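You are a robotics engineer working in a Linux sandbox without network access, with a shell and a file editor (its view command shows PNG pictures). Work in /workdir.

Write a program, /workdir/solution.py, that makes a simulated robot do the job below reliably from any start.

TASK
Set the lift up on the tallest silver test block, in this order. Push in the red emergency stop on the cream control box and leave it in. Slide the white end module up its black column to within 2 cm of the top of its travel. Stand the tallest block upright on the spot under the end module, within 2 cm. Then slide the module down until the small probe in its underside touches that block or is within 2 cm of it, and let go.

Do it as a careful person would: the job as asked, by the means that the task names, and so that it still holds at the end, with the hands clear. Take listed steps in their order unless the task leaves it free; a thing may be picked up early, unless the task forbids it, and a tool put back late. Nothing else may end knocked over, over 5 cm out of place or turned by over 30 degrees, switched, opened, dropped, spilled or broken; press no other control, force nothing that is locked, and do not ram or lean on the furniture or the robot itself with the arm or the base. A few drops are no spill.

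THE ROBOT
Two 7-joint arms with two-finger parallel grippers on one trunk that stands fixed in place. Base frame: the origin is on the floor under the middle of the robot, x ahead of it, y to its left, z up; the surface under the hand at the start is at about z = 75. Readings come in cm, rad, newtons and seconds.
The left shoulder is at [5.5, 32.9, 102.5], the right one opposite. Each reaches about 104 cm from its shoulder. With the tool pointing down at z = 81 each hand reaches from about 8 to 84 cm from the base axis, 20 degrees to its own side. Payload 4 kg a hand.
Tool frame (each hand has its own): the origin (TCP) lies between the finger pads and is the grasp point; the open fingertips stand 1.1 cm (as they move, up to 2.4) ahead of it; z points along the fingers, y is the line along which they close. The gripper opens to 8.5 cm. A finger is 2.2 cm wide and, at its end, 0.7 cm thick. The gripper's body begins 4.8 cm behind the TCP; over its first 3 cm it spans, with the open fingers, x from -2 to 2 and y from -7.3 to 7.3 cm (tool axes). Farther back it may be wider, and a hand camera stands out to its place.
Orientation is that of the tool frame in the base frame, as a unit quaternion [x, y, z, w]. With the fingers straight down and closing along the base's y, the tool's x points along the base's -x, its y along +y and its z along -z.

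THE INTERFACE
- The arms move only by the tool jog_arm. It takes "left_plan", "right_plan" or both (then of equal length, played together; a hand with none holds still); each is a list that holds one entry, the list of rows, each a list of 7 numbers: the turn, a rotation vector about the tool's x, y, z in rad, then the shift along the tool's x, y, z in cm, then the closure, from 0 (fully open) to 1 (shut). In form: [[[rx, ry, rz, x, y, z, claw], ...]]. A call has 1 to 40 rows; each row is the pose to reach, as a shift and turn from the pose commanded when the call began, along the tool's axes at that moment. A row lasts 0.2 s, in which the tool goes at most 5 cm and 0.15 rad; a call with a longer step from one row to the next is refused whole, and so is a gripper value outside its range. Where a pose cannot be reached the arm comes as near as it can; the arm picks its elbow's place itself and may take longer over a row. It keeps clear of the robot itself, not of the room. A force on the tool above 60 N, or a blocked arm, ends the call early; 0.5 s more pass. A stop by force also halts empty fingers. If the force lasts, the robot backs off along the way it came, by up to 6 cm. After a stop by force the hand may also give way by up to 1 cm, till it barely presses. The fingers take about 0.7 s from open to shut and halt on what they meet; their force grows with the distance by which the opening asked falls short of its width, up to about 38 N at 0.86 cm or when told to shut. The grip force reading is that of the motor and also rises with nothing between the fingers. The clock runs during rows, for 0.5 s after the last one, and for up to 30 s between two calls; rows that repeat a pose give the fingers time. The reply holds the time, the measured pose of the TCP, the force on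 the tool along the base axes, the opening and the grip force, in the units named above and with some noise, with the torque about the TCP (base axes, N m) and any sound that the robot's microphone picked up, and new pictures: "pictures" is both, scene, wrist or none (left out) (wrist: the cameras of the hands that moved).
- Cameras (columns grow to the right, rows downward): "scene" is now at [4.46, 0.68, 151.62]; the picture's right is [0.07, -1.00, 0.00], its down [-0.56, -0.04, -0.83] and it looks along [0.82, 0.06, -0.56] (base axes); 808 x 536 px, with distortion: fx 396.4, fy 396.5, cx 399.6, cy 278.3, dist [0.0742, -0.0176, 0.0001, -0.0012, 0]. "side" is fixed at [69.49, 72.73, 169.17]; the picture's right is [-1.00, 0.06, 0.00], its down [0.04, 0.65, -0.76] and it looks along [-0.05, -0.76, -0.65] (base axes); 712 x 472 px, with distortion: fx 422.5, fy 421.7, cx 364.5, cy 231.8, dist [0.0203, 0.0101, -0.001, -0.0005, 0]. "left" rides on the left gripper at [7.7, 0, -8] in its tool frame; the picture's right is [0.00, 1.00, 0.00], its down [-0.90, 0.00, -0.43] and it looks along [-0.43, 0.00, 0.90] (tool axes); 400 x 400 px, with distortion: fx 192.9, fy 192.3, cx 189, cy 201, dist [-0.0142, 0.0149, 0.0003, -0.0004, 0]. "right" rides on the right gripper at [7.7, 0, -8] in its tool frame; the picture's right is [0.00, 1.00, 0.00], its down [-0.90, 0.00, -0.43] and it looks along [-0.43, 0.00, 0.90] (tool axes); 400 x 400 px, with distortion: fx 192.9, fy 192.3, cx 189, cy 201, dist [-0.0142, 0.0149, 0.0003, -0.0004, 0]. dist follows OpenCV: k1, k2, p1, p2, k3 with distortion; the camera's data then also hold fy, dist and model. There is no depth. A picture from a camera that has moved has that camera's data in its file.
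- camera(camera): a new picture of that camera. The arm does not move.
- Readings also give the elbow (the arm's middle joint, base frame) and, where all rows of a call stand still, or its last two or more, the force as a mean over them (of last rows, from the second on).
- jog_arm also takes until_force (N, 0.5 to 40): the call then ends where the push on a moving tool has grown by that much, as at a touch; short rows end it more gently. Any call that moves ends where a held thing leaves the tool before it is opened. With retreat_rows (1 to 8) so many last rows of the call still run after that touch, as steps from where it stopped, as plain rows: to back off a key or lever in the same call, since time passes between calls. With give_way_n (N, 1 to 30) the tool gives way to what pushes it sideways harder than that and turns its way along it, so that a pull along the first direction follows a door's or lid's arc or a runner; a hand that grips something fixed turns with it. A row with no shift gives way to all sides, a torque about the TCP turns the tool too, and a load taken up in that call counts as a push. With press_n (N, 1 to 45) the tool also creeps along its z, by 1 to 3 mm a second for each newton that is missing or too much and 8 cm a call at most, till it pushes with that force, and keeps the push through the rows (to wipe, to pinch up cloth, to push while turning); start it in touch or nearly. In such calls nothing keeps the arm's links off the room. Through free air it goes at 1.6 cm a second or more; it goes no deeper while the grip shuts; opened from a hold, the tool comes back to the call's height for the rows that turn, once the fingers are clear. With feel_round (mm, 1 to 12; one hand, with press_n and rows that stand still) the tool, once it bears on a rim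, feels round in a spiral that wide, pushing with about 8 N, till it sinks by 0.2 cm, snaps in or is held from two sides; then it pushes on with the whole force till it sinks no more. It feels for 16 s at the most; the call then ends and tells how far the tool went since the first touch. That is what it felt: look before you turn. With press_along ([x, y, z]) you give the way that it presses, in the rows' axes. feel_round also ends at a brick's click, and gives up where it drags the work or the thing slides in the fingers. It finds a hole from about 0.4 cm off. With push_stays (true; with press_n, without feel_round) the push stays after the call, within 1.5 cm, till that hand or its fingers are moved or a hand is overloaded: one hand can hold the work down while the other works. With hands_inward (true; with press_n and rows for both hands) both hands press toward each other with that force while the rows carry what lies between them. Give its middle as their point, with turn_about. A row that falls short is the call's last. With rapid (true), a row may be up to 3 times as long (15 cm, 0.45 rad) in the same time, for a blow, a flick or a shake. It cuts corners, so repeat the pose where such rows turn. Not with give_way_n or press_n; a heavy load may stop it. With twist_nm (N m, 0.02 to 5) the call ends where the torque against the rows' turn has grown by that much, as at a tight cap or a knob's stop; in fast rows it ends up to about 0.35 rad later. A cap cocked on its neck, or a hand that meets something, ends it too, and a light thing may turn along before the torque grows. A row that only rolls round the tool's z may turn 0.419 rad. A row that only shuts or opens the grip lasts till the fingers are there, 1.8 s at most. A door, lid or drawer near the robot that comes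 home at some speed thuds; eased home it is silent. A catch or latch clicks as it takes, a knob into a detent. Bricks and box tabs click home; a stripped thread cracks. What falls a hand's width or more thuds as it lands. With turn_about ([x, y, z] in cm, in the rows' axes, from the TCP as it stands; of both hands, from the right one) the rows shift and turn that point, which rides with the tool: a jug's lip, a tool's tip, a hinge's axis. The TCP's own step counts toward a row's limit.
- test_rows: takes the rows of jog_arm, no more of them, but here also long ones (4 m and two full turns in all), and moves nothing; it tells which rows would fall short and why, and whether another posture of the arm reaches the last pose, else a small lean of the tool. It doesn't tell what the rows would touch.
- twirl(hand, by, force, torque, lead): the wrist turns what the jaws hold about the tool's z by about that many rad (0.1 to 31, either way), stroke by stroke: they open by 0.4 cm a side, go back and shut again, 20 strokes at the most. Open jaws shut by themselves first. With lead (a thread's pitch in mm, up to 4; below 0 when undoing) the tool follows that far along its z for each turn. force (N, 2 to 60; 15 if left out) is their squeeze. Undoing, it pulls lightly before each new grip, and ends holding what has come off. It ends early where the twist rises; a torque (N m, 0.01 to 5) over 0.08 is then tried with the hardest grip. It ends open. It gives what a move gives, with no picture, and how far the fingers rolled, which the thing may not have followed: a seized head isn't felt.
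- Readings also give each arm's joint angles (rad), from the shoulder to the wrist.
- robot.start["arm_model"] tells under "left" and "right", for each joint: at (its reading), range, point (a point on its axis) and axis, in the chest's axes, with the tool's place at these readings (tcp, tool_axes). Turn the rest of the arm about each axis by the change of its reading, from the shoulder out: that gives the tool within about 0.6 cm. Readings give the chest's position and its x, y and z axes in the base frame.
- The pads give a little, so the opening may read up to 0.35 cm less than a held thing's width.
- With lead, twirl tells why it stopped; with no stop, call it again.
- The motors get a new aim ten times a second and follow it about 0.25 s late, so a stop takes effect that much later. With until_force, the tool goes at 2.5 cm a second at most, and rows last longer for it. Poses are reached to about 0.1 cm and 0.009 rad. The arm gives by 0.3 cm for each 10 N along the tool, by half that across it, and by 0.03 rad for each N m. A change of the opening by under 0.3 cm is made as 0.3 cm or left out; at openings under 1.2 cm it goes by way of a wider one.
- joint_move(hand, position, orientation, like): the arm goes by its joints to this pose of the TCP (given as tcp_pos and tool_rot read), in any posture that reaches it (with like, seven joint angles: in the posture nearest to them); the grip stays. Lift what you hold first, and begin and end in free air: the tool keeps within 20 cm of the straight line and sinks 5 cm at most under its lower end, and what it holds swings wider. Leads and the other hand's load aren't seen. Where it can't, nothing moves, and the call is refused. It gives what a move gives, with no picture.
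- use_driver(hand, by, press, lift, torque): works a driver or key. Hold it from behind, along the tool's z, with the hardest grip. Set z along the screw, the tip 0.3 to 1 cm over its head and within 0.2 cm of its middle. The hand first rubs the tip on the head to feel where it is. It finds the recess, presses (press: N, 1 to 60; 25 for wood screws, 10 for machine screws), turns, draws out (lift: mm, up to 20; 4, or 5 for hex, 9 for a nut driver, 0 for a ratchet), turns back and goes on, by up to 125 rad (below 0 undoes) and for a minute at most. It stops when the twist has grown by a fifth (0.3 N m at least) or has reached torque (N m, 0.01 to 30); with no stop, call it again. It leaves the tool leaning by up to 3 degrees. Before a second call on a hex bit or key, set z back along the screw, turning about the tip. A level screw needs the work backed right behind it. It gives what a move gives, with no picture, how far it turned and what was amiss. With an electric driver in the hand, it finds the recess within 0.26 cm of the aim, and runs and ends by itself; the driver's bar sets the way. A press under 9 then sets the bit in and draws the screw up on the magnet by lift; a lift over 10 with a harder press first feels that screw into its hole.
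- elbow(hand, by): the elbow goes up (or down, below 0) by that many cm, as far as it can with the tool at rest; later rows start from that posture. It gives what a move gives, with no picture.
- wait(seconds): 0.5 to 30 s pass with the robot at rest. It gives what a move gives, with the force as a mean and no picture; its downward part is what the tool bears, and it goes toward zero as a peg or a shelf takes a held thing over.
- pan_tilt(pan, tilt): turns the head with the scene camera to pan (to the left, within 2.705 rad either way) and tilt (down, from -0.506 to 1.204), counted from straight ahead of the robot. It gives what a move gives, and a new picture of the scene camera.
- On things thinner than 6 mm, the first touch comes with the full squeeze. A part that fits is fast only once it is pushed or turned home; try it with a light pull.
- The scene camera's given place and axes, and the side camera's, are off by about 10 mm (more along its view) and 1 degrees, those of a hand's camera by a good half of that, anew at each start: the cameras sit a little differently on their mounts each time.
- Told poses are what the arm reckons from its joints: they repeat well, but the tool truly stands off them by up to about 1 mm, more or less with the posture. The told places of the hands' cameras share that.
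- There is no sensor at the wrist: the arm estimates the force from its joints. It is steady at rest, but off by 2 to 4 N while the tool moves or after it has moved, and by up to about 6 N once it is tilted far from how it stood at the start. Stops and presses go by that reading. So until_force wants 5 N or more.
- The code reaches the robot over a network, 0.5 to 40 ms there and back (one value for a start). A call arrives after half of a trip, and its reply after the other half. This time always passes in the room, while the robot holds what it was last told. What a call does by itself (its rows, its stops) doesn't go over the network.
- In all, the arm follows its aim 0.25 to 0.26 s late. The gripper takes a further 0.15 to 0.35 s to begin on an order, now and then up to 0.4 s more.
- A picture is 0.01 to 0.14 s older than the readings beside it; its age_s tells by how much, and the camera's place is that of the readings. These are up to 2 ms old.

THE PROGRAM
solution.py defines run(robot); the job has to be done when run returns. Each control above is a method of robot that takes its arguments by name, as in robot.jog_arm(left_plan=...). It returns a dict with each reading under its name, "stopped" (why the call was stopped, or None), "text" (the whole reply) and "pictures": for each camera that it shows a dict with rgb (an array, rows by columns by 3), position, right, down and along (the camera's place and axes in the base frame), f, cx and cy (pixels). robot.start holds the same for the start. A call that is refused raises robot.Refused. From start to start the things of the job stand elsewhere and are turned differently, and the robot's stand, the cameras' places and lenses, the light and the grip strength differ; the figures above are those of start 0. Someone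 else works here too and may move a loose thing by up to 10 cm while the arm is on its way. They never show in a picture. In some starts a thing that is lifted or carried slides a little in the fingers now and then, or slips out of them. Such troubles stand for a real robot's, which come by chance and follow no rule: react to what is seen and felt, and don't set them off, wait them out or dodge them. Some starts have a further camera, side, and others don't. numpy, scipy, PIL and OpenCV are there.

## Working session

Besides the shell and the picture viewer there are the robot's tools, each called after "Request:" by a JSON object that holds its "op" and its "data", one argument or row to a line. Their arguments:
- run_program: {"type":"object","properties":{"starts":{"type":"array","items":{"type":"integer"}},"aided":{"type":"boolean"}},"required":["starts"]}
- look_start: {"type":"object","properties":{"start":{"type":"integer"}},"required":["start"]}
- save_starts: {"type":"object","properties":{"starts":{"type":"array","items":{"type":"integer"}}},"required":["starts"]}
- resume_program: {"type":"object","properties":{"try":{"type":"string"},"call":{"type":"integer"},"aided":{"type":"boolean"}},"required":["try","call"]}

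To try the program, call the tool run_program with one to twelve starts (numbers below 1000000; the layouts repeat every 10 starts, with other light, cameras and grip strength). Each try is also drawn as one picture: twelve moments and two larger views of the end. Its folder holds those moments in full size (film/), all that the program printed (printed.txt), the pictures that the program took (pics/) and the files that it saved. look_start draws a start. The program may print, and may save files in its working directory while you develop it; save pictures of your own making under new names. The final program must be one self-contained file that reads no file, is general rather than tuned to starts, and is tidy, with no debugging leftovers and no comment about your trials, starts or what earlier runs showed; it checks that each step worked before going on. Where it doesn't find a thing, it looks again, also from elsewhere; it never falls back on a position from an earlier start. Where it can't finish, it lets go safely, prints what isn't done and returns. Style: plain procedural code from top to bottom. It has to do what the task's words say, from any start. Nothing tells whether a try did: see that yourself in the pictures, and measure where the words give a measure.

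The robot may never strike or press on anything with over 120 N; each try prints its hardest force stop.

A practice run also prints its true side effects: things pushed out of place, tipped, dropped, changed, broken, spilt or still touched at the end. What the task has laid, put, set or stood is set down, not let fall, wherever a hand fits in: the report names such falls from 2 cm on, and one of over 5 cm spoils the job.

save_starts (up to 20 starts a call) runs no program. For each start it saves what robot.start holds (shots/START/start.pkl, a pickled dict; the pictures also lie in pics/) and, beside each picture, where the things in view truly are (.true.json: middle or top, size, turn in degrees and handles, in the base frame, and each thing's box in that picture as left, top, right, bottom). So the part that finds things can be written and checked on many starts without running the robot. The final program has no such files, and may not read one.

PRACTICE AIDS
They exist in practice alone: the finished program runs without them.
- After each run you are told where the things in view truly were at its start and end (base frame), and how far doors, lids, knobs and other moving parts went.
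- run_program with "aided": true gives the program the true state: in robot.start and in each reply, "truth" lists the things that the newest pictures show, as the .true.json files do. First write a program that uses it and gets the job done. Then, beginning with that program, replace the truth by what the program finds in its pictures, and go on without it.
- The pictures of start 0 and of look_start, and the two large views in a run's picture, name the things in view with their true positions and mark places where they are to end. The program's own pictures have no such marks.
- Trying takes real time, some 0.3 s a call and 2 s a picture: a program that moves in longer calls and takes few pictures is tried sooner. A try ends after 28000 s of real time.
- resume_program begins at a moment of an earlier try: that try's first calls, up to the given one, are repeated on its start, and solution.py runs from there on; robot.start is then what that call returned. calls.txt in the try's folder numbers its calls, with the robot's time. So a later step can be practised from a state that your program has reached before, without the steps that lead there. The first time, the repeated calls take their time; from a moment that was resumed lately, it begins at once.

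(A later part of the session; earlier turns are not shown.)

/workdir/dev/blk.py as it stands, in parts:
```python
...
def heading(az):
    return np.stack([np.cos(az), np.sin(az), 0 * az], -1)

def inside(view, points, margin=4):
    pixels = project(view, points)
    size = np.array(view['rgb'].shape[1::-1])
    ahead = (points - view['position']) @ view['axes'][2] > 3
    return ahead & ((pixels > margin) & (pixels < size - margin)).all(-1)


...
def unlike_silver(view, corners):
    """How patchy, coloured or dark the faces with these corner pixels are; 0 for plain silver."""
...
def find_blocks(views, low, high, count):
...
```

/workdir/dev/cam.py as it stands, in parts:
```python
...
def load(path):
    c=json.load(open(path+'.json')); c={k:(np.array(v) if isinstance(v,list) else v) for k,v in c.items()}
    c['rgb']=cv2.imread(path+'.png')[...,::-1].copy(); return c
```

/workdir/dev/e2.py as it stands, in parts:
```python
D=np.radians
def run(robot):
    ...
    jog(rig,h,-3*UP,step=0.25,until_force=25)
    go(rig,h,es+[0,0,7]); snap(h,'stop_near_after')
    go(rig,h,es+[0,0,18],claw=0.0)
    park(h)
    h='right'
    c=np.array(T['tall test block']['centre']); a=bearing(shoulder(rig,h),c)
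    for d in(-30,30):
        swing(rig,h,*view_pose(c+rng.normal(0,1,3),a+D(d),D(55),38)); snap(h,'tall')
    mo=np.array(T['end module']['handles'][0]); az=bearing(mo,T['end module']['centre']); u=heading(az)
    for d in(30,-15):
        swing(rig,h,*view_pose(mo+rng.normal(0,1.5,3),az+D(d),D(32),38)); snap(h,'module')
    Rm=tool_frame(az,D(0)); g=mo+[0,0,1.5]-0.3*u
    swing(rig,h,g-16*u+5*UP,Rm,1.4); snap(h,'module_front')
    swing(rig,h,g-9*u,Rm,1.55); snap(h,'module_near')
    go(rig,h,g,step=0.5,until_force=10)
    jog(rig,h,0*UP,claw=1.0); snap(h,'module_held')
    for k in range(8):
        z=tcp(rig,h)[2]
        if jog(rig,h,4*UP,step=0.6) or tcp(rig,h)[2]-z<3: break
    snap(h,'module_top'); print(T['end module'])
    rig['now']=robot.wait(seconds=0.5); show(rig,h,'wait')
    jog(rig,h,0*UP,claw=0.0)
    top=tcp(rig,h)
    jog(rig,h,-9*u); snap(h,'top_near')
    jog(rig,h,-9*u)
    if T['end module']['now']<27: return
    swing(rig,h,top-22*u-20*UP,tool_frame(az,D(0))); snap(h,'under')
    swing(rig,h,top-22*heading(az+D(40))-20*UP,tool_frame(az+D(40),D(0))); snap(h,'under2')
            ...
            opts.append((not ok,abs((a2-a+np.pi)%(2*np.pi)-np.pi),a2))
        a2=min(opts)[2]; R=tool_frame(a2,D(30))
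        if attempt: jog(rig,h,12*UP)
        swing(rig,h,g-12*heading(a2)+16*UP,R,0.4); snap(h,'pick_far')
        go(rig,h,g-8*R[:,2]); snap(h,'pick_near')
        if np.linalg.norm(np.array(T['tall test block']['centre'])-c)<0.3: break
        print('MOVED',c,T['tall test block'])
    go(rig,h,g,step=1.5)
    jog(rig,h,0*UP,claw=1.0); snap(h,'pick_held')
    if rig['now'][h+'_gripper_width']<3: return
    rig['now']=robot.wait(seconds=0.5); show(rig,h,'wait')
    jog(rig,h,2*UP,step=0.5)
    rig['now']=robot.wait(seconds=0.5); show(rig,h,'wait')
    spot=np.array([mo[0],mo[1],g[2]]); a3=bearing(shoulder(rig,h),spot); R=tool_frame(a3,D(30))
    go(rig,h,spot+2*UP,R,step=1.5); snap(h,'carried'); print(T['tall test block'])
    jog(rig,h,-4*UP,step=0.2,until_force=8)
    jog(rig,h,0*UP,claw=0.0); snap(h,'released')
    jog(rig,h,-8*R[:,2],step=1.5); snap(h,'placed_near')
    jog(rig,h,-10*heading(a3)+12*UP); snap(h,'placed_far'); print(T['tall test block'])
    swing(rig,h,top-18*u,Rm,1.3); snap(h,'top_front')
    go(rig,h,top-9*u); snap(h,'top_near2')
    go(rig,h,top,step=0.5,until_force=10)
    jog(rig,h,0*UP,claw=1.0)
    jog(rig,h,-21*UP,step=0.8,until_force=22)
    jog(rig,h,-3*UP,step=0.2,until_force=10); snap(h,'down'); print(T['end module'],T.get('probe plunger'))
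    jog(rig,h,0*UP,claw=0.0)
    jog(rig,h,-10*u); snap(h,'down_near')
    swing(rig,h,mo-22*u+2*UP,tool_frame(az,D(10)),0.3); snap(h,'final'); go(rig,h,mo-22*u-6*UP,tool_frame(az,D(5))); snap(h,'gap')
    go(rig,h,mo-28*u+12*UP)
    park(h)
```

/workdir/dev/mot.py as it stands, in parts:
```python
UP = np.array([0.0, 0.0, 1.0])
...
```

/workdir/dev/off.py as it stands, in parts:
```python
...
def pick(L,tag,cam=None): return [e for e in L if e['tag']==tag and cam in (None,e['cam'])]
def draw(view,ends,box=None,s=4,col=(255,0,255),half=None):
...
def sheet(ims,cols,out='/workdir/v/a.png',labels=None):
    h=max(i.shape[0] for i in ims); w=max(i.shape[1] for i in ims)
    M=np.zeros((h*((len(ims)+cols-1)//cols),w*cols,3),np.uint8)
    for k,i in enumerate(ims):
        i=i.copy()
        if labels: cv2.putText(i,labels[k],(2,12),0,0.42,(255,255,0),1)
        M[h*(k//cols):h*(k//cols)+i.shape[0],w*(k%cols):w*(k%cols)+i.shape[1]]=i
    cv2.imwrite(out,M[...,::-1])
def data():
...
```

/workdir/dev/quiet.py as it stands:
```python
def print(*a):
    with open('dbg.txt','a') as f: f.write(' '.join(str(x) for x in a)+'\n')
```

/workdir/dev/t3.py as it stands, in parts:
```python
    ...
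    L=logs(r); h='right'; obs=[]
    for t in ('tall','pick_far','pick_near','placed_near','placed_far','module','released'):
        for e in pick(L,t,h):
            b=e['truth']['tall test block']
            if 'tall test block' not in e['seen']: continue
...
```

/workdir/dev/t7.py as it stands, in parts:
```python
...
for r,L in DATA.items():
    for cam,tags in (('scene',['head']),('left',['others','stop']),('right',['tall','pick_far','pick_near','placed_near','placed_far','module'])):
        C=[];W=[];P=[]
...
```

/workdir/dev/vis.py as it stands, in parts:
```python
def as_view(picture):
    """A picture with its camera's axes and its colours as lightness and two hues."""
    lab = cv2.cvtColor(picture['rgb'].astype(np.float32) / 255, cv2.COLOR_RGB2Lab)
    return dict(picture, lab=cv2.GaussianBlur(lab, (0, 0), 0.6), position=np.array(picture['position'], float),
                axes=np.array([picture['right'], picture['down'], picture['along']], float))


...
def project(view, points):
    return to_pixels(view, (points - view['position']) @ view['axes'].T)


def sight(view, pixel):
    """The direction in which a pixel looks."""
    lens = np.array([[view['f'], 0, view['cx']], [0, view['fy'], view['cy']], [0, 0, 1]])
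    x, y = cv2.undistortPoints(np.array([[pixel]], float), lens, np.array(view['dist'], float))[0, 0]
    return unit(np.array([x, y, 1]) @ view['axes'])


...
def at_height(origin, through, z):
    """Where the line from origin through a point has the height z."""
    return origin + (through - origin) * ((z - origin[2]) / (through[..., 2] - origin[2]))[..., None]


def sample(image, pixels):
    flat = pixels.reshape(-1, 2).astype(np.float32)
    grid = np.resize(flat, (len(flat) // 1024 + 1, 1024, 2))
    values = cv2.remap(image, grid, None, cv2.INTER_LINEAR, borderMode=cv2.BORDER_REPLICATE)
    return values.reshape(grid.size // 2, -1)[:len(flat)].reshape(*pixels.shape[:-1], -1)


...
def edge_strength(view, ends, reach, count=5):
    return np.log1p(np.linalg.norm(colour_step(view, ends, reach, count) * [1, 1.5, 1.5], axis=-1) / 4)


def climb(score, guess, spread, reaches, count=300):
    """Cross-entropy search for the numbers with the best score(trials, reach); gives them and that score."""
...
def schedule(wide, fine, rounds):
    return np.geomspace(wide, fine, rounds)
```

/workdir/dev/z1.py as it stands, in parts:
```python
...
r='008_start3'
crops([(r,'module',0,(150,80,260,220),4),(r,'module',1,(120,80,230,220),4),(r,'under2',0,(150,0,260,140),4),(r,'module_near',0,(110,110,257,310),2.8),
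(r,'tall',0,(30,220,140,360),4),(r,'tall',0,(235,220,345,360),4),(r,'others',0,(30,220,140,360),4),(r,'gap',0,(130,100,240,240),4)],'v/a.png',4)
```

```bash
cd /workdir; cat > dev/stp.py <<'E'
def find_stop(view):
    """The line of sight to a round red cap of about 3 cm with a yellow collar, or None."""
    _, red, yellow = np.moveaxis(view['lab'], -1, 0)
    caps = ((red > 25) & (red > 0.9 * yellow)).astype(np.uint8)
    collar = (yellow > 36) & (np.abs(red) < 0.5 * yellow)
    count, labels, boxes, _ = cv2.connectedComponentsWithStats(cv2.morphologyEx(caps, cv2.MORPH_CLOSE, np.ones((3, 3))))
    rows, columns = np.indices(labels.shape)
    best, most = None, 0.25
    for label in np.flatnonzero(boxes[1:, 4] > 20) + 1:
        outline = cv2.moments(cv2.convexHull(cv2.findNonZero((labels == label).astype(np.uint8))))
        area = outline['m00']
        if area < 15:
            continue
        middle = np.array([outline['m10'], outline['m01']]) / area
        ray = sight(view, middle)
        depth = (TABLE + 6.5 - view['position'][2]) / min(ray[2], -0.05) * (ray @ view['axes'][2])
        radius = np.sqrt(area / np.pi)
        near = np.hypot(columns - middle[0], rows - middle[1]) < 2.3 * radius
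        share = (collar & near).sum() / area
        if LOG: print('  ', middle.round(), round(radius * depth / view['f'], 2), round(share, 2))
        if 1.0 < radius * depth / view['f'] < 2.4 and share > most:
            best, most = ray, share
    return best


def meeting_point(views, rays):
    """The point nearest to the lines of sight, and by how much they miss it."""
    across = [np.eye(3) - np.outer(ray, ray) for ray in rays]
    point = np.linalg.solve(sum(across), sum(a @ v['position'] for a, v in zip(across, views)))
    return point, max(np.linalg.norm(a @ (point - v['position'])) for a, v in zip(across, views))
LOG=False
E
cat > dev/t8.py <<'E'
for f in ('off','vis','cal','blk','stp'): exec(open('/workdir/dev/%s.py'%f).read())
DATA=data()
for r,L in DATA.items():
    es=np.array(L[2]['truth']['emergency stop']['centre'])+[0,0,0.3]; o=r[-1]
    vs=[e['v'] for e in pick(L,'head')]+[as_view(pickle.load(open('/workdir/shots/%d/start.pkl'%n,'rb'))['pictures']['scene']) for n in (int(r[-1]),int(r[-1])+10)]
    for v in vs:
        LOG=r[-1]=='0' and v is vs[0]
        d=find_stop(v); LOG=False
        o+=' %s'%(None if d is None else (at_height(v['position'],v['position']+d,np.array(81.8))-es)[:2].round(1))
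    for t in ('stop','others'):
        vs=[e['v'] for e in pick(L,t)]; ds=[find_stop(v) for v in vs]
        if any(d is None for d in ds): o+=' None'; continue
        p,miss=meeting_point(vs,ds); o+=' | %s %.2f'%((p-es).round(1),miss)
    for t in ('stop_near','stop_near_after'):
        v=pick(L,t)[0]['v']; LOG=r[-1] in '03'; d=find_stop(v); LOG=False
        o+=' %s'%(None if d is None else (at_height(v['position'],v['position']+d,np.array(81.8))-es)[:2].round(2))
    print(o)
E
python3 dev/t8.py
```

```text
   [326. 246.] 1.32 0.0
   [382. 315.] 1.57 0.81
   [183. 201.] 1.75 0.52
   [183. 199.] 1.69 0.44
0 [-0.3 -2.2] [-1.5 -1.8] [-0.9 -2.1] [3.2 0.3] | [-0.   0.1  0.9] 0.08 | [-0.2  0.3  0.6] 0.03 [0.12 0.14] [0.42 0.11]
1 [3.7 0.7] [ 3.7 -0.9] [3.6 0.3] [0.3 0.9] | [0.2 0.2 0.6] 0.06 | [ 0.4  0.1 -0.2] 0.15 [0.17 0.2 ] [0.46 0.15]
2 [ 2.  -1.7] [-0.1 -2.6] [ 1.7 -1.9] [0.1 1.1] | [0.1 0.2 1. ] 0.03 | [0.1 0.3 0.5] 0.08 [0.23 0.1 ] [0.52 0.04]
   [184. 207.] 1.72 0.47
   [186. 205.] 1.66 0.48
3 [1.  0.8] [0.3 1. ] [0.5 0.7] [-1.1  2.6] | [-0.2  0.2  1.2] 0.02 | [-0.4  0.6  1.2] 0.03 [0.18 0.13] [0.5  0.06]
4 [ 0.6 -0.9] [-0.8 -0.7] [-0.  -0.8] [-0.2  0.9] | [-0.1  0.2  0.7] 0.10 | [-0.   0.4  0.4] 0.13 [ 0.04 -0.03] [ 0.46 -0.1 ]
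5 [-2.1 -1.4] [-2.1 -1.3] [-2.  -1.4] [ 0.1 -0.6] | [0.1 0.1 0.8] 0.07 | [0.  0.2 0.7] 0.04 [0.1  0.03] [0.4  0.06]
6 [ 0.5 -1. ] [-0.7 -0.5] [ 0.3 -1.1] [ 1.5 -1.6] | [0.  0.2 1.1] 0.01 | [-0.1  0.5  0.6] 0.10 [0.07 0.07] [ 0.48 -0.04]
7 [-0.6  0.7] [-0.3  0.5] [-0.4  0.6] [0.9 0.4] | [-0.   0.   0.7] 0.01 | [0.2 0.2 0.4] 0.05 [ 0.01 -0.06] [ 0.36 -0.05]
8 [2.2 1.3] [2.2 0.4] [2.2 0.6] [1.6 0.1] | [0.3 0.2 0.4] 0.01 | [ 0.5  0.2 -0.1] 0.02 [0.09 0.13] [0.46 0.08]
9 [-2.9 -0.4] [-2.3  0. ] [-2.5 -0.1] [-0.  -0.8] | [-0.   0.2  0.6] 0.04 | [-0.   0.3  0. ] 0.08 [0.05 0.15] [0.33 0.1 ]
```

```bash
cd /workdir; cat > dev/t9.py <<'E'
for f in ('off','vis','cal','blk'): exec(open('/workdir/dev/%s.py'%f).read())
DATA=data()
def shape(p):
    wt,wb,ft,fb,back,wback,h0,h1,rr=p
    a=np.linspace(-np.pi/2,np.pi/2,13); pts=[]
    for z,w,f,inset in ((h0,wb,fb,0.15),(h0+0.2,wb,fb,0),(h1-rr,wt,ft,0),(h1-0.3*rr,wt,ft,0.3*rr),(h1,wt,ft,rr)):
        pts+=[[-f+w-(w-inset)*np.cos(t),(w-inset)*np.sin(t),z] for t in a]+[[back,s*(w*wback-inset),z] for s in(-1,1)]
    return np.array(pts)
def place(pts,tip,az): return pts@Rot.from_rotvec([0,0,az]).as_matrix().T+tip
obs=[]
for r,L in DATA.items():
    for e in L:
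        if e['tag'] in('module','module_front','module_near','top_near','top_front','under','down_near','final','gap','module_held'):
            m=e['truth']['end module']; az=D(-5.6); tip=np.array([*m['handles'][0][:2],81.86+m['now']])
            if e['tag']=='module_held': continue
            obs.append((e['v'],tip,az,r,e['tag']))
def outline(v,pts,tip,az,n=48):
    px=project(v,place(pts,tip,az)); loop=cv2.convexHull(px.astype(np.float32),returnPoints=False)[:,0]; loop=np.r_[loop,loop[0]]
    ln=np.r_[0,np.cumsum(np.linalg.norm(np.diff(px[loop],axis=0),axis=1))]; ev=np.linspace(0,ln[-1],n+1)
    W=np.stack([np.interp(ev,ln,col) for col in np.eye(len(pts))[loop].T],-1); return W
def score(trials,reach):
    S=np.array([shape(p) for p in trials]); tot=0
    for v,tip,az,_,_ in obs:
        W=outline(v,S[0],tip,az); P=place(W@S,tip,az); px=project(v,P); ok=inside(v,P[0])
        ends=np.stack([px[:,:-1],px[:,1:]],2)
        tot=tot+(edge_strength(v,ends,reach,2)*(ok[:-1]&ok[1:])).mean(-1)
    return tot/len(obs)
p,s=climb(score,[3.6,3.4,3.8,3.6,5,0.95,1.2,21,0.7],[.3,.3,.6,.6,1.5,.08,.5,1,.2],schedule(6,1.5,25),200)
print(p,s)
ims=[]
for v,tip,az,r,t in obs:
    if r=='runs/008_start4':
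        px=project(v,place(outline(v,shape(p),tip,az)@shape(p),tip,az)); ims.append(draw(v,np.stack([px[:-1],px[1:]],1),box=(px[:,0].mean()-60,max(0,px[:,1].mean()-105),px[:,0].mean()+60,max(0,px[:,1].mean()-105)+210),s=2.9))
sheet(ims,5)
E
python3 dev/t9.py
```

```text
[ 3.63  3.46  4.08  3.42  4.61  1.    1.41 20.15  1.12] 1.1849584866848002
```

View /workdir/v/a.png

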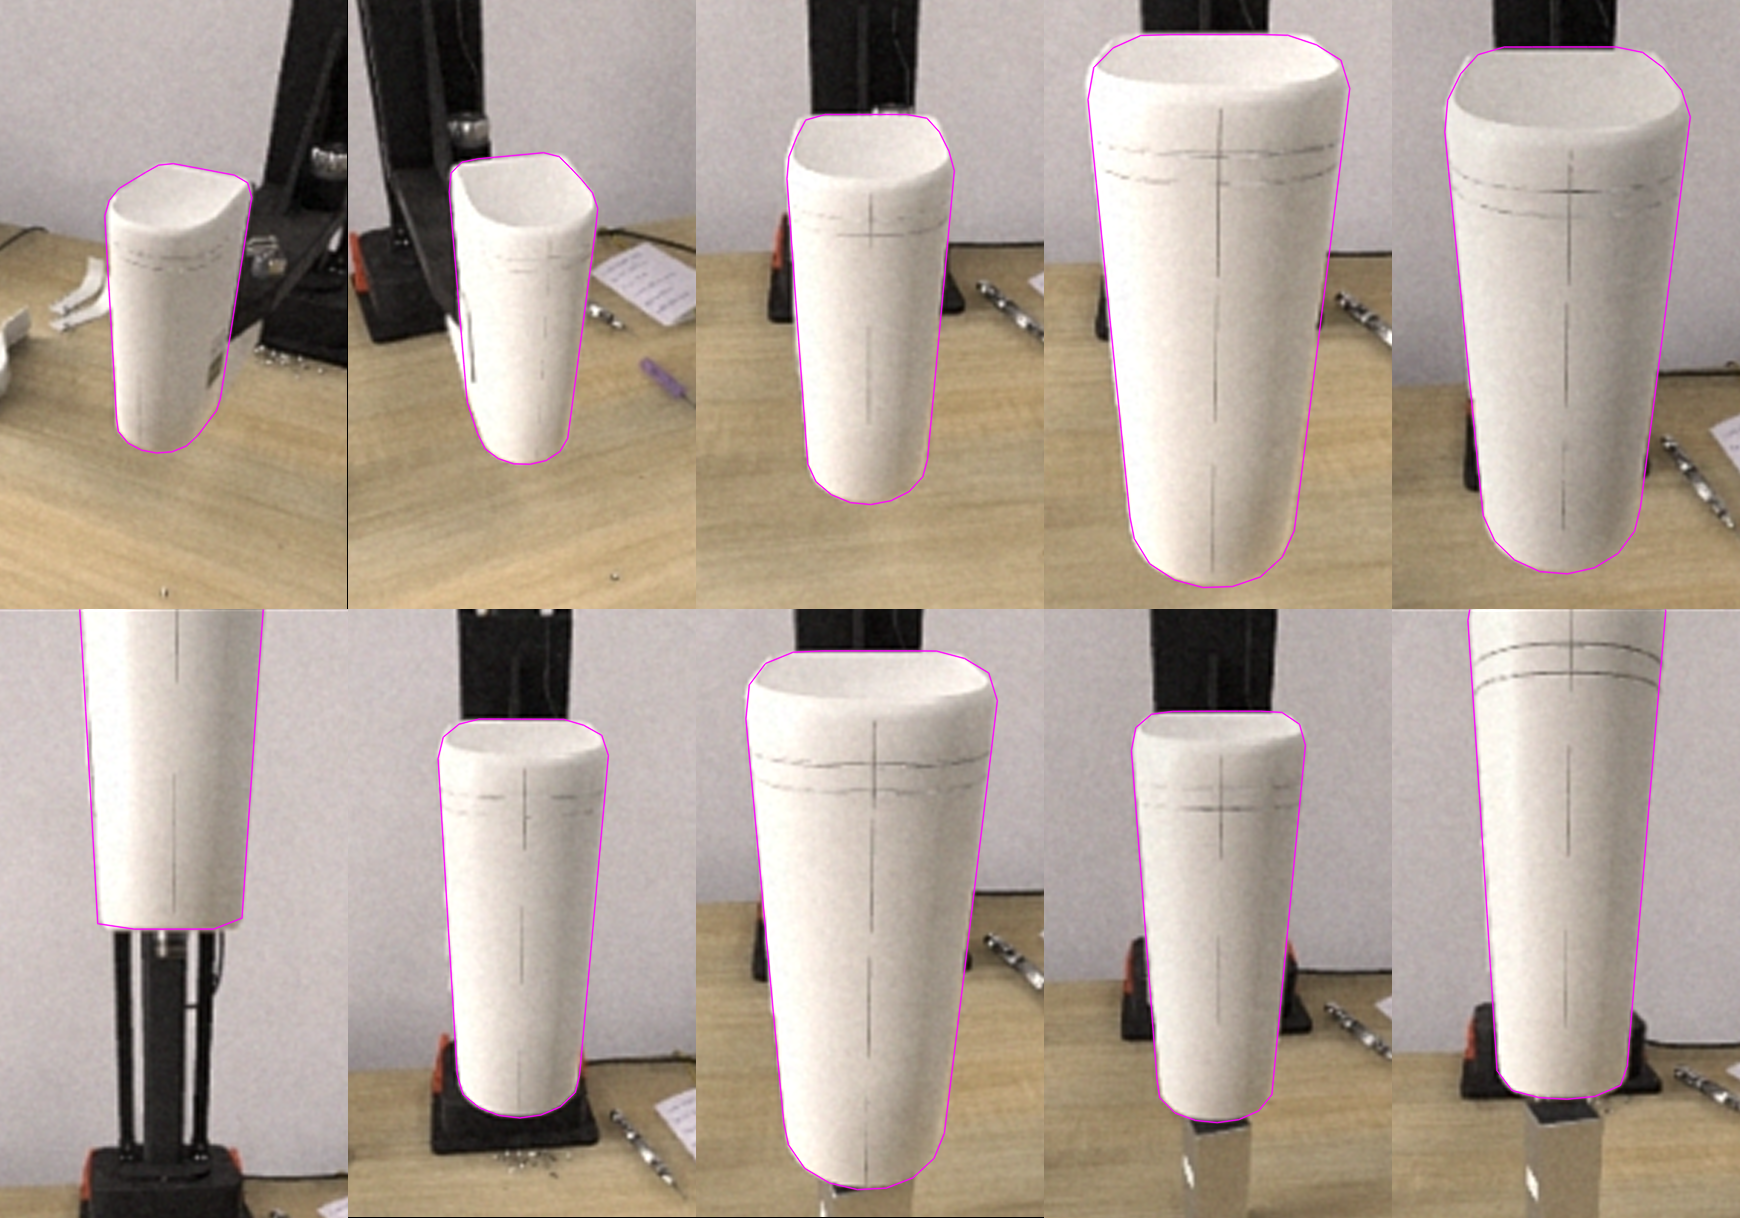

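```bash
cd /workdir; cat > dev/mod.py <<'E'
def shell_points():
    """The module's white shell, a D-shaped prism, from the probe's tip; x runs along its arm toward the column."""
    arc = np.linspace(-np.pi / 2, np.pi / 2, 13)
    points = []
    for z, radius in ((1.3, 3.4), (1.6, 3.5), (19.3, 3.65), (19.85, 3.4), (20.05, 2.9)):
        points += [[-radius * np.cos(a), radius * np.sin(a), z] for a in arc] + [[4.6, -radius, z], [4.6, radius, z]]
    return np.array(points)


def on_module(poses, points):
    """Points of the module in the base frame, for each pose (x, y, z of the probe's tip, and the arm's direction)."""
    along, across = heading(poses[:, 3:]), heading(poses[:, 3:] + np.pi / 2)
    return poses[:, None, :3] + points[:, :1] * along + points[:, 1:2] * across + points[:, 2:] * UP


def shell_outline(view, pose, count):
    """Evenly spread points of the shell that make its outline in a picture."""
    shell = shell_points()
    pixels = project(view, on_module(pose[None], shell)[0])
    loop = cv2.convexHull(pixels.astype(np.float32), returnPoints=False)[:, 0]
    loop = np.r_[loop, loop[0]]
    length = np.r_[0, np.cumsum(np.linalg.norm(np.diff(pixels[loop], axis=0), axis=1))]
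    return np.stack([np.interp(np.linspace(0, length[-1], count + 1), length, axis) for axis in shell[loop].T], -1)


def unlike_white(colours):
    return np.maximum(np.hypot(colours[..., 1], colours[..., 2]) - 9, 0) / 6 + np.maximum(55 - colours[..., 0], 0) / 20


def module_score(views, poses, reach, count=40):
    scores = []
    for view in views:
        pixels = project(view, on_module(poses, shell_outline(view, poses.mean(0), count)))
        strength = edge_strength(view, np.stack([pixels[:, :-1], pixels[:, 1:]], 2), reach, 2)
        middle = pixels.mean(1, keepdims=True)
        filling = sample(view['lab'], middle + (pixels - middle) * np.resize([0.75, 0.4], count + 1)[:, None])
        scores.append(strength.mean(-1) - np.minimum(unlike_white(filling), 1.5).mean(-1))
    return np.mean(scores, 0)


def fit_module(views, pose, spread, wide):
    pose, score = climb(lambda trials, reach: module_score(views, trials, reach), pose, spread, schedule(wide, 1.5, 16))
    return dict(tip=pose[:3], az=pose[3], score=score)


def scan_module(view):
    """The best fit of the shell anywhere over the bench, in one picture."""
    best = []
    for az in np.radians(np.arange(-40, 41, 5)):
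        turn, distance, z = np.mgrid[-0.045:0.045:0.009, 55:115:4, TABLE + 3:TABLE + 40:1.5].reshape(3, -1)
        tips = view['position'] * [1, 1, 0] + distance[:, None] * heading(az + turn) + z[:, None] * UP
        axis = tips[:, None] + np.array([3, 8, 13, 18])[:, None] * UP
        white = inside(view, axis).all(-1) & (unlike_white(sample(view['lab'], project(view, axis))).max(-1) < 0.4)
        if white.any():
            poses = np.c_[tips, az + turn][white]
            score = module_score([view], poses, 4, 16)
            best.append((score.max(), poses[score.argmax()]))
    best.sort(key=lambda entry: -entry[0])
    fits = [fit_module([view], pose, [2, 0.7, 1.5, 0.1], 4) for _, pose in best[:3]]
    if LOG: print([(round(float(s),2),p.round(1)) for s,p in best[:3]],[round(float(f['score']),2) for f in fits])
    return max(fits, key=lambda fit: fit['score'], default=None)
LOG=False
E
cat > dev/t10.py <<'E'
for f in ('off','vis','cal','blk','mod'): exec(open('/workdir/dev/%s.py'%f).read())
DATA=data(); E={}
rng=np.random.default_rng(1)
def tr(e):
    m=e['truth']['end module']; return np.array([*m['handles'][0][:2],81.86+m['now'],D(-5.6)])
def err(f,t): return np.r_[f['tip']-t[:3],np.degrees(f['az']-t[3]),f['score']]
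for r,L in DATA.items():
    t=tr(L[2]); o=r[-1]
    vs=[e['v'] for e in pick(L,'head')]+[as_view(pickle.load(open('/workdir/shots/%d/start.pkl'%n,'rb'))['pictures']['scene']) for n in (int(r[-1]),int(r[-1])+10)]
    for v in vs:
        LOG=v is vs[0]
        t0=time.time(); f=scan_module(v); o+=' %s'%err(f,t).round(1); E.setdefault('head',[]).append(err(f,t))
    print(o,'%.1fs'%(time.time()-t0))
    for key,tags,sp,w in (('pair',['module'],[2.5,2,2,.15],14),('front',['module_front'],[.6,.6,.6,.03],5),('near',['module_near'],[.6,.6,.6,.02],5),('all',['module','module_front','module_near'],[.6,.6,.6,.05],5),('topfront',['top_front'],[.3,.3,1,.01],5),('topnear',['top_near'],[.3,.3,1,.01],5),('downnear',['down_near'],[.3,.3,1,.01],5),('final',['final'],[.3,.3,1,.01],5)):
        es=[e for g in tags for e in pick(L,g)]
        if not es: continue
        t=tr(es[-1])
        for k in range(2):
            f=fit_module([e['v'] for e in es],t+rng.normal(0,1,4)*sp,sp,w); E.setdefault(key,[]).append(err(f,t))
for k,v in E.items(): print(k,'mean',np.mean(v,0),'sd',np.std(v,0),'max',np.abs(v).max(0),'minscore %.2f'%np.min(v,0)[-1])
E
python3 dev/t10.py
```

```text
[(2.18, array([93.9, -9.1, 84. , -0.1])), (1.43, array([101.7, -10.8,  81. ,  -0.1])), (1.28, array([110.6,  -1.9,  97.5,  -0. ]))] [2.14, 2.12, 1.13]
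0 [ 0.2 -2.6 -0.2  2.5  2.1] [-0.7 -1.8 -0.8  3.1  2.1] [-0.5 -2.3 -0.4  2.2  2.1] [ 1.5 -0.8  2.2 -0.   2. ] 0.4s
[(2.29, array([ 97.7, -11.1,  84. ,  -0.1])), (1.28, array([110.5,  -3.6,  99. ,  -0.1])), (1.24, array([ 80.7, -14.8, 111. ,  -0.2]))] [2.07, 1.18, 1.16]
1 [ 3.1  0.1  0.  -2.4  2.1] [ 3.1 -1.6  0.7  0.8  2.1] [ 3.2 -0.3 -0.1 -2.5  2.1] [-1.1 -0.4  0.5 -6.3  2. ] 0.4s
[(2.18, array([ 97.3, -13.6,  84. ,  -0.2])), (1.3, array([ 98.5,  -3.7, 105. ,  -0.1])), (1.24, array([108. , -21.1,  97.5,  -0.2]))] [2.12, 1.12, 1.07]
2 [ 2.8 -2.   0.1  2.   2.1] [ 1.3 -2.5 -0.5  2.9  2.2] [ 2.7 -2.1 -0.   1.8  2.1] [ 0.1  0.7 -0.7 -0.   2.1] 0.4s
[(1.8, array([ 89.6, -10.7,  88.5,  -0.2])), (1.2, array([ 94.6,  -1.8, 106.5,  -0.1])), (1.17, array([ 82.6,  -0.7, 112.5,  -0. ]))] [1.67, 1.05, 1.04]
3 [0.  0.2 1.9 2.2 1.7] [-0.3  0.8  1.4  1.2  1.6] [-0.1  0.2  1.7  2.1  1.7] [-1.1  2.4  0.1  1.8  2. ] 0.5s
[(2.16, array([ 96.4, -17.8,  84. ,  -0.2])), (1.59, array([ 88.5, -16.6,  88.5,  -0.2])), (1.26, array([110.1,  -8.4,  99. ,  -0.1]))] [2.01, 1.97, 1.1]
4 [ 1.  -1.2  0.5  2.2  2. ] [ 0.1 -0.8 -0.1  2.   2.1] [ 0.5 -1.1  0.3  2.3  2.1] [ 0.2  1.2  0.1 -0.5  2. ] 0.4s
[(2.29, array([94.1, -7.5, 82.5, -0.1])), (1.22, array([114.6,  -1.1,  93. ,  -0. ])), (1.19, array([ 73.3, -11.3, 112.5,  -0.2]))] [2.11, 1.08, 1.05]
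5 [-0.6 -0.8 -1.9  1.6  2.1] [ 0.  -0.5 -2.6 -2.3  2.1] [-0.6 -0.7 -2.   1.2  2.1] [ 0.2 -0.6 -0.4 -0.3  2.1] 0.4s
[(2.11, array([ 92.4, -17.5,  87. ,  -0.2])), (2.0, array([ 92.5, -16.9,  87. ,  -0.2])), (1.23, array([114. ,  -9.8,  97.5,  -0.1]))] [1.95, 1.95, 1.09]
6 [ 0.2 -1.7  1.2  2.5  1.9] [-0.1 -0.9  0.5  2.4  2.1] [ 0.2 -1.8  0.9  2.1  2. ] [-0.1 -2.5  1.3 -1.5  2. ] 0.5s
[(2.21, array([94.4, -5.1, 84. , -0.1])), (1.22, array([ 98.7,   2. , 103.5,  -0. ])), (1.16, array([109.2, -14.8,  96. ,  -0.2]))] [1.94, 1.05, 1.06]
7 [ 0.2  1.1 -0.6  1.3  1.9] [ 1.2  1.  -1.2 -1.6  1.9] [ 1.1  1.1 -1.1 -2.1  1.9] [ 1.8  0.2 -0.6 -2.6  2.1] 0.4s
[(2.23, array([ 93. , -14.5,  87. ,  -0.2])), (1.23, array([ 98.3,  -5.4, 105. ,  -0.1])), (1.18, array([ 84.1, -17.9, 109.5,  -0.3]))] [2.02, 1.09, 1.06]
8 [1.6 0.9 0.7 1.5 2. ] [ 2.4 -0.   0.6  1.8  2.1] [2.3 0.1 0.6 2.5 2.1] [ 1.1 -0.5 -0.  -1.3  2.1] 0.4s
[(2.24, array([ 89.6, -10.7,  84. ,  -0.2])), (1.27, array([110.5,  -3.6,  94.5,  -0.1])), (1.25, array([ 76.8, -13.9, 109.5,  -0.2]))] [2.06, 1.14, 1.15]
9 [ 0.   0.  -3.1  2.2  2.1] [-0.1  0.6 -2.8 -3.8  2.1] [-0.5  0.5 -2.7 -0.5  2.1] [ 1.4 -0.5 -1.6  0.2  2. ] 0.5s
head mean [ 0.7  -0.47 -0.2   0.51  2.03] sd [1.2  1.19 1.27 2.13 0.12] max [3.21 2.58 3.1  6.3  2.17] minscore 1.64
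pair mean [-0.02  0.3   0.19 -0.22  1.45] sd [0.12 0.21 0.22 1.16 0.11] max [0.27 0.76 0.58 3.04 1.62] minscore 1.22
front mean [ 0.08  0.13  0.15 -0.24  1.65] sd [0.09 0.1  0.16 3.15 0.09] max [0.21 0.28 0.31 5.61 1.75] minscore 1.52
near mean [ 0.07  0.08  0.07 -1.28  1.53] sd [0.05 0.07 0.12 3.52 0.08] max [0.15 0.21 0.25 8.01 1.66] minscore 1.42
all mean [0.01 0.12 0.12 2.5  1.47] sd [0.1  0.08 0.14 2.19 0.1 ] max [0.24 0.25 0.35 6.14 1.61] minscore 1.29
topfront mean [0.09 0.13 0.13 0.99 1.63] sd [0.08 0.12 0.16 3.28 0.07] max [0.24 0.29 0.35 7.57 1.74] minscore 1.49
topnear mean [0.08 0.1  0.09 0.1  1.53] sd [0.07 0.1  0.14 3.06 0.09] max [0.21 0.23 0.25 6.48 1.72] minscore 1.38
downnear mean [0.13 0.08 0.04 1.17 1.59] sd [0.08 0.07 0.11 2.92 0.1 ] max [0.28 0.23 0.19 6.56 1.74] minscore 1.41
final mean [ 0.31  0.12 -0.05  1.17  1.7 ] sd [0.11 0.11 0.18 3.29 0.19] max [0.56 0.29 0.34 6.52 1.89] minscore 1.21
```

```bash
cd /workdir; for s in 1 4 7; do echo == $s; grep -E " w (6\.9|7\.|7\.2)" runs/008_start$s/dbg.txt | cut -c1-175; grep "end module" runs/008_start$s/dbg.txt | cut -c1-170; done
```

```text
== 1
jog off=0.014 right t 126.3 [94.56, -11.28, 96.97] F [1.1, 4.5, -2.0] w 7.24 38.1 elb [33.21, -1.1, 99.09] q [0.89, 1.64, 1.56, 1.13, -0.28, -0.16, -1.35]  
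jog off=0.013 right t 128.2 [94.56, -11.28, 100.62] F [4.5, 5.9, -7.8] w 7.24 38.4 elb [33.28, -0.9, 103.1] q [0.89, 1.54, 1.5, 1.14, -0.22, -0.16, -1.3]  
jog off=0.015 right t 130.1 [94.56, -11.27, 104.52] F [1.1, -0.4, -8.9] w 7.24 38.6 elb [33.2, -1.29, 107.31] q [0.89, 1.44, 1.45, 1.14, -0.16, -0.16, -1.25]  
jog off=0.015 right t 132.0 [94.61, -11.3, 108.43] F [-0.4, 2.6, -11.0] w 7.24 38.7 elb [33.11, -2.01, 111.21] q [0.88, 1.35, 1.39, 1.12, -0.09, -0.14, -1.2]  
jog off=0.015 right t 133.9 [94.64, -11.29, 112.43] F [6.1, 1.4, -8.6] w 7.24 37.8 elb [32.89, -3.1, 114.9] q [0.86, 1.25, 1.34, 1.09, -0.04, -0.1, -1.15]  
jog off=0.016 right t 135.9 [94.65, -11.26, 116.43] F [7.3, 3.4, -6.7] w 7.24 38.1 elb [32.6, -4.53, 118.29] q [0.84, 1.17, 1.28, 1.05, 0.01, -0.05, -1.1]  
jog off=0.016 right t 137.8 [94.66, -11.28, 120.26] F [2.5, 3.8, -11.8] w 7.24 38.6 elb [32.39, -6.2, 121.3] q [0.82, 1.09, 1.22, 0.99, 0.06, 0.01, -1.05]  
jog off=0.024 right t 139.7 [94.77, -11.29, 123.13] F [0.5, 1.5, -11.3] w 7.27 38.0 elb [32.5, -7.99, 123.49] q [0.78, 1.03, 1.14, 0.91, 0.09, 0.1, -0.99]  
wait right t 140.7 [94.82, -11.47, 123.23] F [0.2, -0.4, -14.7] w 6.95 26.8 elb [32.51, -8.4, 124.11] q [0.77, 1.02, 1.12, 0.93, 0.1, 0.06, -0.97]  
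jog off=0.009 right t 197.0 [94.81, -11.49, 123.19] F [0.2, -3.5, -0.9] w 6.95 38.7 elb [32.59, -6.9, 122.0] q [0.8, 1.08, 1.25, 0.94, -0.73, 0.07, -0.26]  
jog off=0.013 right t 205.8 [94.77, -11.45, 102.7] F [3.9, -2.0, 5.9] w 6.95 39.2 elb [34.42, -3.3, 111.5] q [0.83, 1.34, 1.14, 1.13, -0.81, -0.3, -0.35]  
jog off=0.012 right t 207.1 [94.8, -11.45, 102.13] F [-1.9, -0.8, 0.1] w 6.95 38.0 elb [34.49, -3.3, 111.31] q [0.83, 1.35, 1.13, 1.13, -0.81, -0.3, -0.35]  stopped in row 4 (
{'name': 'end module', 'centre': [111.2, -13.1, 121.1], 'handles': [[94.8, -11.5, 121.5]], 'moves': 'slides', 'axis': [0.0, 0.0, 1.0], 'now': 28.0, 'shut_open': [0.0, 28.
{'name': 'end module', 'centre': [111.2, -13.1, 100.0], 'handles': [[94.8, -11.5, 100.4]], 'moves': 'slides', 'axis': [0.0, 0.0, 1.0], 'now': 6.93, 'shut_open': [0.0, 28.
== 4
jog off=0.012 right t 134.2 [94.5, -16.3, 97.11] F [-0.2, -3.9, 1.7] w 7.24 41.4 elb [34.39, -2.11, 98.7] q [0.86, 1.65, 1.57, 1.22, -0.15, -0.28, -1.5]  
jog off=0.017 right t 136.1 [94.57, -16.28, 100.96] F [3.5, 8.6, -5.3] w 7.24 41.3 elb [34.51, -2.11, 103.3] q [0.85, 1.54, 1.51, 1.23, -0.06, -0.29, -1.46]  
jog off=0.012 right t 138.0 [94.54, -16.31, 104.8] F [9.7, 6.3, -4.9] w 7.24 41.6 elb [34.38, -2.29, 107.19] q [0.85, 1.44, 1.48, 1.23, 0.01, -0.28, -1.43]  
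jog off=0.011 right t 139.9 [94.49, -16.43, 108.8] F [5.8, 7.0, -3.3] w 6.95 41.0 elb [34.1, -3.09, 111.61] q [0.84, 1.34, 1.42, 1.22, 0.09, -0.26, -1.39]  
jog off=0.010 right t 141.8 [94.52, -16.46, 112.83] F [-0.8, 2.5, -5.4] w 6.95 42.0 elb [33.83, -4.21, 115.51] q [0.83, 1.24, 1.37, 1.19, 0.16, -0.23, -1.35]  
jog off=0.010 right t 143.8 [94.51, -16.45, 116.7] F [3.3, 9.0, -3.5] w 6.95 41.2 elb [33.3, -5.7, 119.3] q [0.81, 1.15, 1.3, 1.15, 0.24, -0.18, -1.3]  
jog off=0.012 right t 145.7 [94.55, -16.45, 120.55] F [1.3, 0.3, -6.6] w 6.95 42.0 elb [32.89, -7.83, 122.79] q [0.78, 1.05, 1.21, 1.09, 0.31, -0.11, -1.25]  
jog off=0.021 right t 147.6 [94.66, -16.47, 123.36] F [-0.7, -1.5, -14.4] w 6.95 41.5 elb [32.61, -9.92, 125.51] q [0.74, 0.98, 1.1, 1.03, 0.37, -0.04, -1.19]  
wait right t 148.6 [94.75, -16.47, 123.39] F [1.8, -2.2, -9.6] w 6.95 42.1 elb [32.72, -9.9, 125.4] q [0.74, 0.98, 1.1, 1.02, 0.37, -0.03, -1.2]  
jog off=0.005 right t 201.7 [94.83, -16.5, 123.46] F [-3.4, -2.4, 4.6] w 6.95 41.6 elb [32.79, -10.32, 125.6] q [0.73, 0.97, 1.07, 1.03, -0.32, -0.06, -0.48]  
jog off=0.015 right t 210.5 [94.8, -16.49, 102.94] F [-1.9, 0.1, 8.6] w 6.95 41.3 elb [35.59, -4.88, 112.79] q [0.78, 1.31, 1.12, 1.22, -0.54, -0.39, -0.59]  
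jog off=0.017 right t 214.0 [94.86, -16.5, 99.98] F [2.2, -2.0, 10.5] w 6.95 42.0 elb [36.01, -4.7, 110.6] q [0.78, 1.36, 1.12, 1.22, -0.58, -0.42, -0.59]  
{'name': 'end module', 'centre': [111.2, -18.1, 121.1], 'handles': [[94.8, -16.5, 121.5]], 'moves': 'slides', 'axis': [0.0, 0.0, 1.0], 'now': 28.0, 'shut_open': [0.0, 28.
{'name': 'end module', 'centre': [111.2, -18.1, 97.9], 'handles': [[94.8, -16.5, 98.3]], 'moves': 'slides', 'axis': [0.0, 0.0, 1.0], 'now': 4.83, 'shut_open': [0.0, 28.0]
== 7
jog off=0.009 right t 110.8 [94.46, -6.24, 97.0] F [-0.8, -0.6, 3.1] w 7.23 43.6 elb [32.3, -0.51, 97.39] q [0.92, 1.68, 1.64, 1.01, -0.4, 0.0, -1.3]  
jog off=0.012 right t 112.7 [94.48, -6.25, 100.6] F [0.2, 0.1, -3.5] w 7.23 43.5 elb [32.38, -0.18, 101.81] q [0.92, 1.57, 1.56, 1.03, -0.34, -0.02, -1.23]  
jog off=0.013 right t 114.7 [94.5, -6.27, 104.57] F [5.7, 5.7, -0.4] w 7.23 44.0 elb [32.4, -0.3, 105.71] q [0.92, 1.48, 1.5, 1.03, -0.29, -0.02, -1.18]  
jog off=0.012 right t 116.6 [94.57, -6.26, 108.54] F [1.4, 2.9, -5.2] w 7.23 43.7 elb [32.4, -0.9, 109.41] q [0.91, 1.39, 1.45, 1.0, -0.25, 0.0, -1.12]  
jog off=0.013 right t 118.5 [94.56, -6.25, 112.51] F [4.0, 8.8, -3.3] w 7.23 44.0 elb [32.29, -1.79, 112.9] q [0.9, 1.31, 1.4, 0.98, -0.21, 0.03, -1.06]  
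jog off=0.012 right t 120.5 [94.58, -6.27, 116.44] F [1.1, 4.8, -6.6] w 7.23 43.5 elb [32.28, -3.01, 116.0] q [0.88, 1.23, 1.36, 0.93, -0.17, 0.08, -1.01]  
jog off=0.012 right t 122.4 [94.64, -6.26, 120.4] F [0.7, -0.1, -2.4] w 7.23 44.0 elb [32.4, -4.5, 118.57] q [0.85, 1.16, 1.31, 0.86, -0.15, 0.14, -0.96]  
jog off=0.016 right t 124.3 [94.64, -6.41, 123.26] F [-3.3, -0.4, -5.6] w 6.96 43.9 elb [32.6, -6.3, 121.21] q [0.81, 1.1, 1.22, 0.79, -0.02, 0.21, -0.96]  
wait right t 125.4 [94.81, -6.44, 123.32] F [1.5, -1.2, -11.1] w 6.96 43.4 elb [32.82, -6.31, 120.99] q [0.81, 1.1, 1.22, 0.78, -0.02, 0.21, -0.96]  
jog off=0.004 right t 179.9 [94.75, -6.42, 123.42] F [7.3, -0.8, 2.0] w 6.96 43.4 elb [34.2, -3.68, 113.38] q [0.84, 1.29, 1.78, 0.8, -1.24, 0.36, -0.26]  
jog off=0.010 right t 187.2 [94.71, -6.43, 108.1] F [-9.4, -5.8, 3.1] w 6.96 43.5 elb [32.6, -0.72, 106.7] q [0.91, 1.46, 1.57, 1.0, -1.51, 0.05, 0.03]  stopped in row 22 (rig
jog off=0.010 right t 188.1 [94.72, -6.43, 108.13] F [11.2, -1.0, 3.1] w 6.96 43.6 elb [32.6, -0.72, 106.7] q [0.91, 1.46, 1.57, 1.0, -1.51, 0.05, 0.03]  stopped in row 2 (rig
{'name': 'end module', 'centre': [111.2, -8.1, 121.1], 'handles': [[94.8, -6.5, 121.5]], 'moves': 'slides', 'axis': [0.0, 0.0, 1.0], 'now': 28.0, 'shut_open': [0.0, 28.0]
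{'name': 'end module', 'centre': [111.2, -8.1, 106.0], 'handles': [[94.8, -6.5, 106.5]], 'moves': 'slides', 'axis': [0.0, 0.0, 1.0], 'now': 12.97, 'shut_open': [0.0, 28.0
```

```bash
cd /workdir; cat > dev/t11.py <<'E'
for f in ('off','vis','cal','blk','mod'): exec(open('/workdir/dev/%s.py'%f).read())
DATA=data(); E={}
rng=np.random.default_rng(1)
def tb(e):
    b=e['truth']['tall test block']; return np.array([*b['centre'][:2],b['centre'][2]+5.5]),D(b['yaw'])
def top_edges(view, top, yaw):
    corners = project(view, top[:, None] + BLOCK_WIDTH / np.sqrt(2) * heading(yaw[:, None] + np.pi / 4 + np.arange(4) * np.pi / 2))
    return corners[:, [[0, 1], [1, 2], [2, 3], [3, 0]]]
def held_top(view, grip, az):
    def score(trials, reach):
        ends = top_edges(view, grip + trials[:, :1] * heading(az) + trials[:, 1:2] * heading(az + np.pi / 2) + trials[:, 2:3] * UP, az + trials[:, 3])
        strength = edge_strength(view, ends, reach, 7)
        return strength.mean(-1) + 0.4 * strength.min(-1) - W * unlike_silver(view, ends[:, :, 0])
    grid = np.mgrid[-3:2.5:0.12, -0.3:0.31:0.15, 0:5:0.15, 0:1].reshape(4, -1).T
    best, fit = climb(score, grid[score(grid, 5).argmax()], [0.1, 0.1, 0.15, 0.03], schedule(5, 2, 8), 200)
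    return grip + best[0] * heading(az) + best[1] * heading(az + np.pi / 2) + best[2] * UP, az+best[3], fit
W=0.3
ims=[];lab=[]
for r,L in DATA.items():
    o=r[-1]
    for tag in ('pick_far','pick_near','placed_near','placed_far','top_front'):
        e=pick(L,tag)[0]; top,yaw=tb(e); t0=time.time()
        c=top+np.r_[rng.uniform(-7,7,2),0]
        bs=sorted(find_blocks([e['v']],c[:2]-14,c[:2]+14,3),key=lambda b:-b['score'])
        if bs: E.setdefault(tag,[]).append(np.r_[bs[0]['top']-top,np.degrees((bs[0]['yaw']-yaw+np.pi/4)%(np.pi/2)-np.pi/4),bs[0]['score'],bs[1]['score'] if len(bs)>1 else 0])
        else: print('none',r,tag)
    for tag in ('pick_held','carried','released'):
        e=pick(L,tag)[0]; top,yaw=tb(e); n=e['now']; R=Rot.from_quat(n['right_tool_rot']).as_matrix(); az=np.arctan2(R[1,2],R[0,2])
        p,y,s=held_top(e['v'],np.array(n['right_tcp_pos']),np.array(az))
        E.setdefault(tag,[]).append(np.r_[p-top,0,s,0])
        if tag=='carried': ims.append(draw(e['v'],top_edges(e['v'],p[None],np.array([y]))[0],s=1.7,half=100)); lab.append('%s %.2f'%((p-top).round(1),s))
    for tag in ('top_near','top_front','top_near2','module_top'):
        e=pick(L,tag)[0]; m=e['truth']['end module']; pose=np.array([[*m['handles'][0][:2],81.86+m['now'],D(-5.6)]])
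        z=np.arange(21,50,0.1); pts=on_module(pose,np.c_[np.full(len(z),30),0*z,z])[0]
        l=sample(e['v']['lab'],project(e['v'],pts))[:,0]
        o+=' %.1f'%z[np.flatnonzero(l<35).max()]
    print(o)
for k,v in E.items(): print(k,'mean',np.mean(v,0),'sd',np.std(v,0),'max',np.abs(v).max(0),'minscore %.2f'%np.min(v,0)[-2])
sheet(ims,5,labels=lab)
E
python3 dev/t11.py
```

```text
0 31.8 31.9 31.6 31.2
1 31.4 31.4 31.2 30.8
2 31.0 30.8 30.7 30.4
3 30.9 30.9 30.8 30.6
4 31.3 31.2 31.1 30.8
5 31.6 31.6 31.4 31.1
6 31.7 31.7 31.5 31.2
7 31.4 31.3 31.2 30.9
8 31.5 31.5 31.2 30.9
9 31.0 31.1 30.9 30.6
pick_far mean [0.05 0.05 0.17 0.05 1.96 0.45] sd [0.2  0.19 0.39 0.56 0.08 0.29] max [0.43 0.51 0.76 1.01 2.09 0.84] minscore 1.83
pick_near mean [0.06 0.02 0.1  0.04 1.97 0.52] sd [0.07 0.04 0.15 0.45 0.09 0.26] max [0.19 0.09 0.39 0.76 2.1  0.94] minscore 1.80
placed_near mean [ 0.06  0.01  0.09 -0.01  1.95  0.62] sd [0.07 0.08 0.16 0.58 0.07 0.48] max [0.15 0.14 0.39 1.09 2.05 1.32] minscore 1.83
placed_far mean [ 0.15  0.06  0.02 -0.42  1.91  0.5 ] sd [0.45 0.13 0.58 0.97 0.08 0.41] max [1.15 0.34 1.09 2.11 2.01 1.31] minscore 1.71
top_front mean [ 1.93 -0.1  -3.26 -3.57  1.74  0.4 ] sd [1.94 0.3  3.14 5.28 0.14 0.39] max [ 4.85  0.58  7.91 18.72  1.9   1.13] minscore 1.36
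pick_held mean [0.09 0.03 0.03 0.   2.55 0.  ] sd [0.05 0.06 0.09 0.   0.12 0.  ] max [0.19 0.13 0.16 0.   2.75 0.  ] minscore 2.37
carried mean [0.11 0.02 0.08 0.   2.44 0.  ] sd [0.08 0.06 0.15 0.   0.1  0.  ] max [0.3  0.13 0.33 0.   2.68 0.  ] minscore 2.32
released mean [0.07 0.01 0.07 0.   2.47 0.  ] sd [0.05 0.09 0.12 0.   0.05 0.  ] max [0.14 0.16 0.3  0.   2.59 0.  ] minscore 2.42
```

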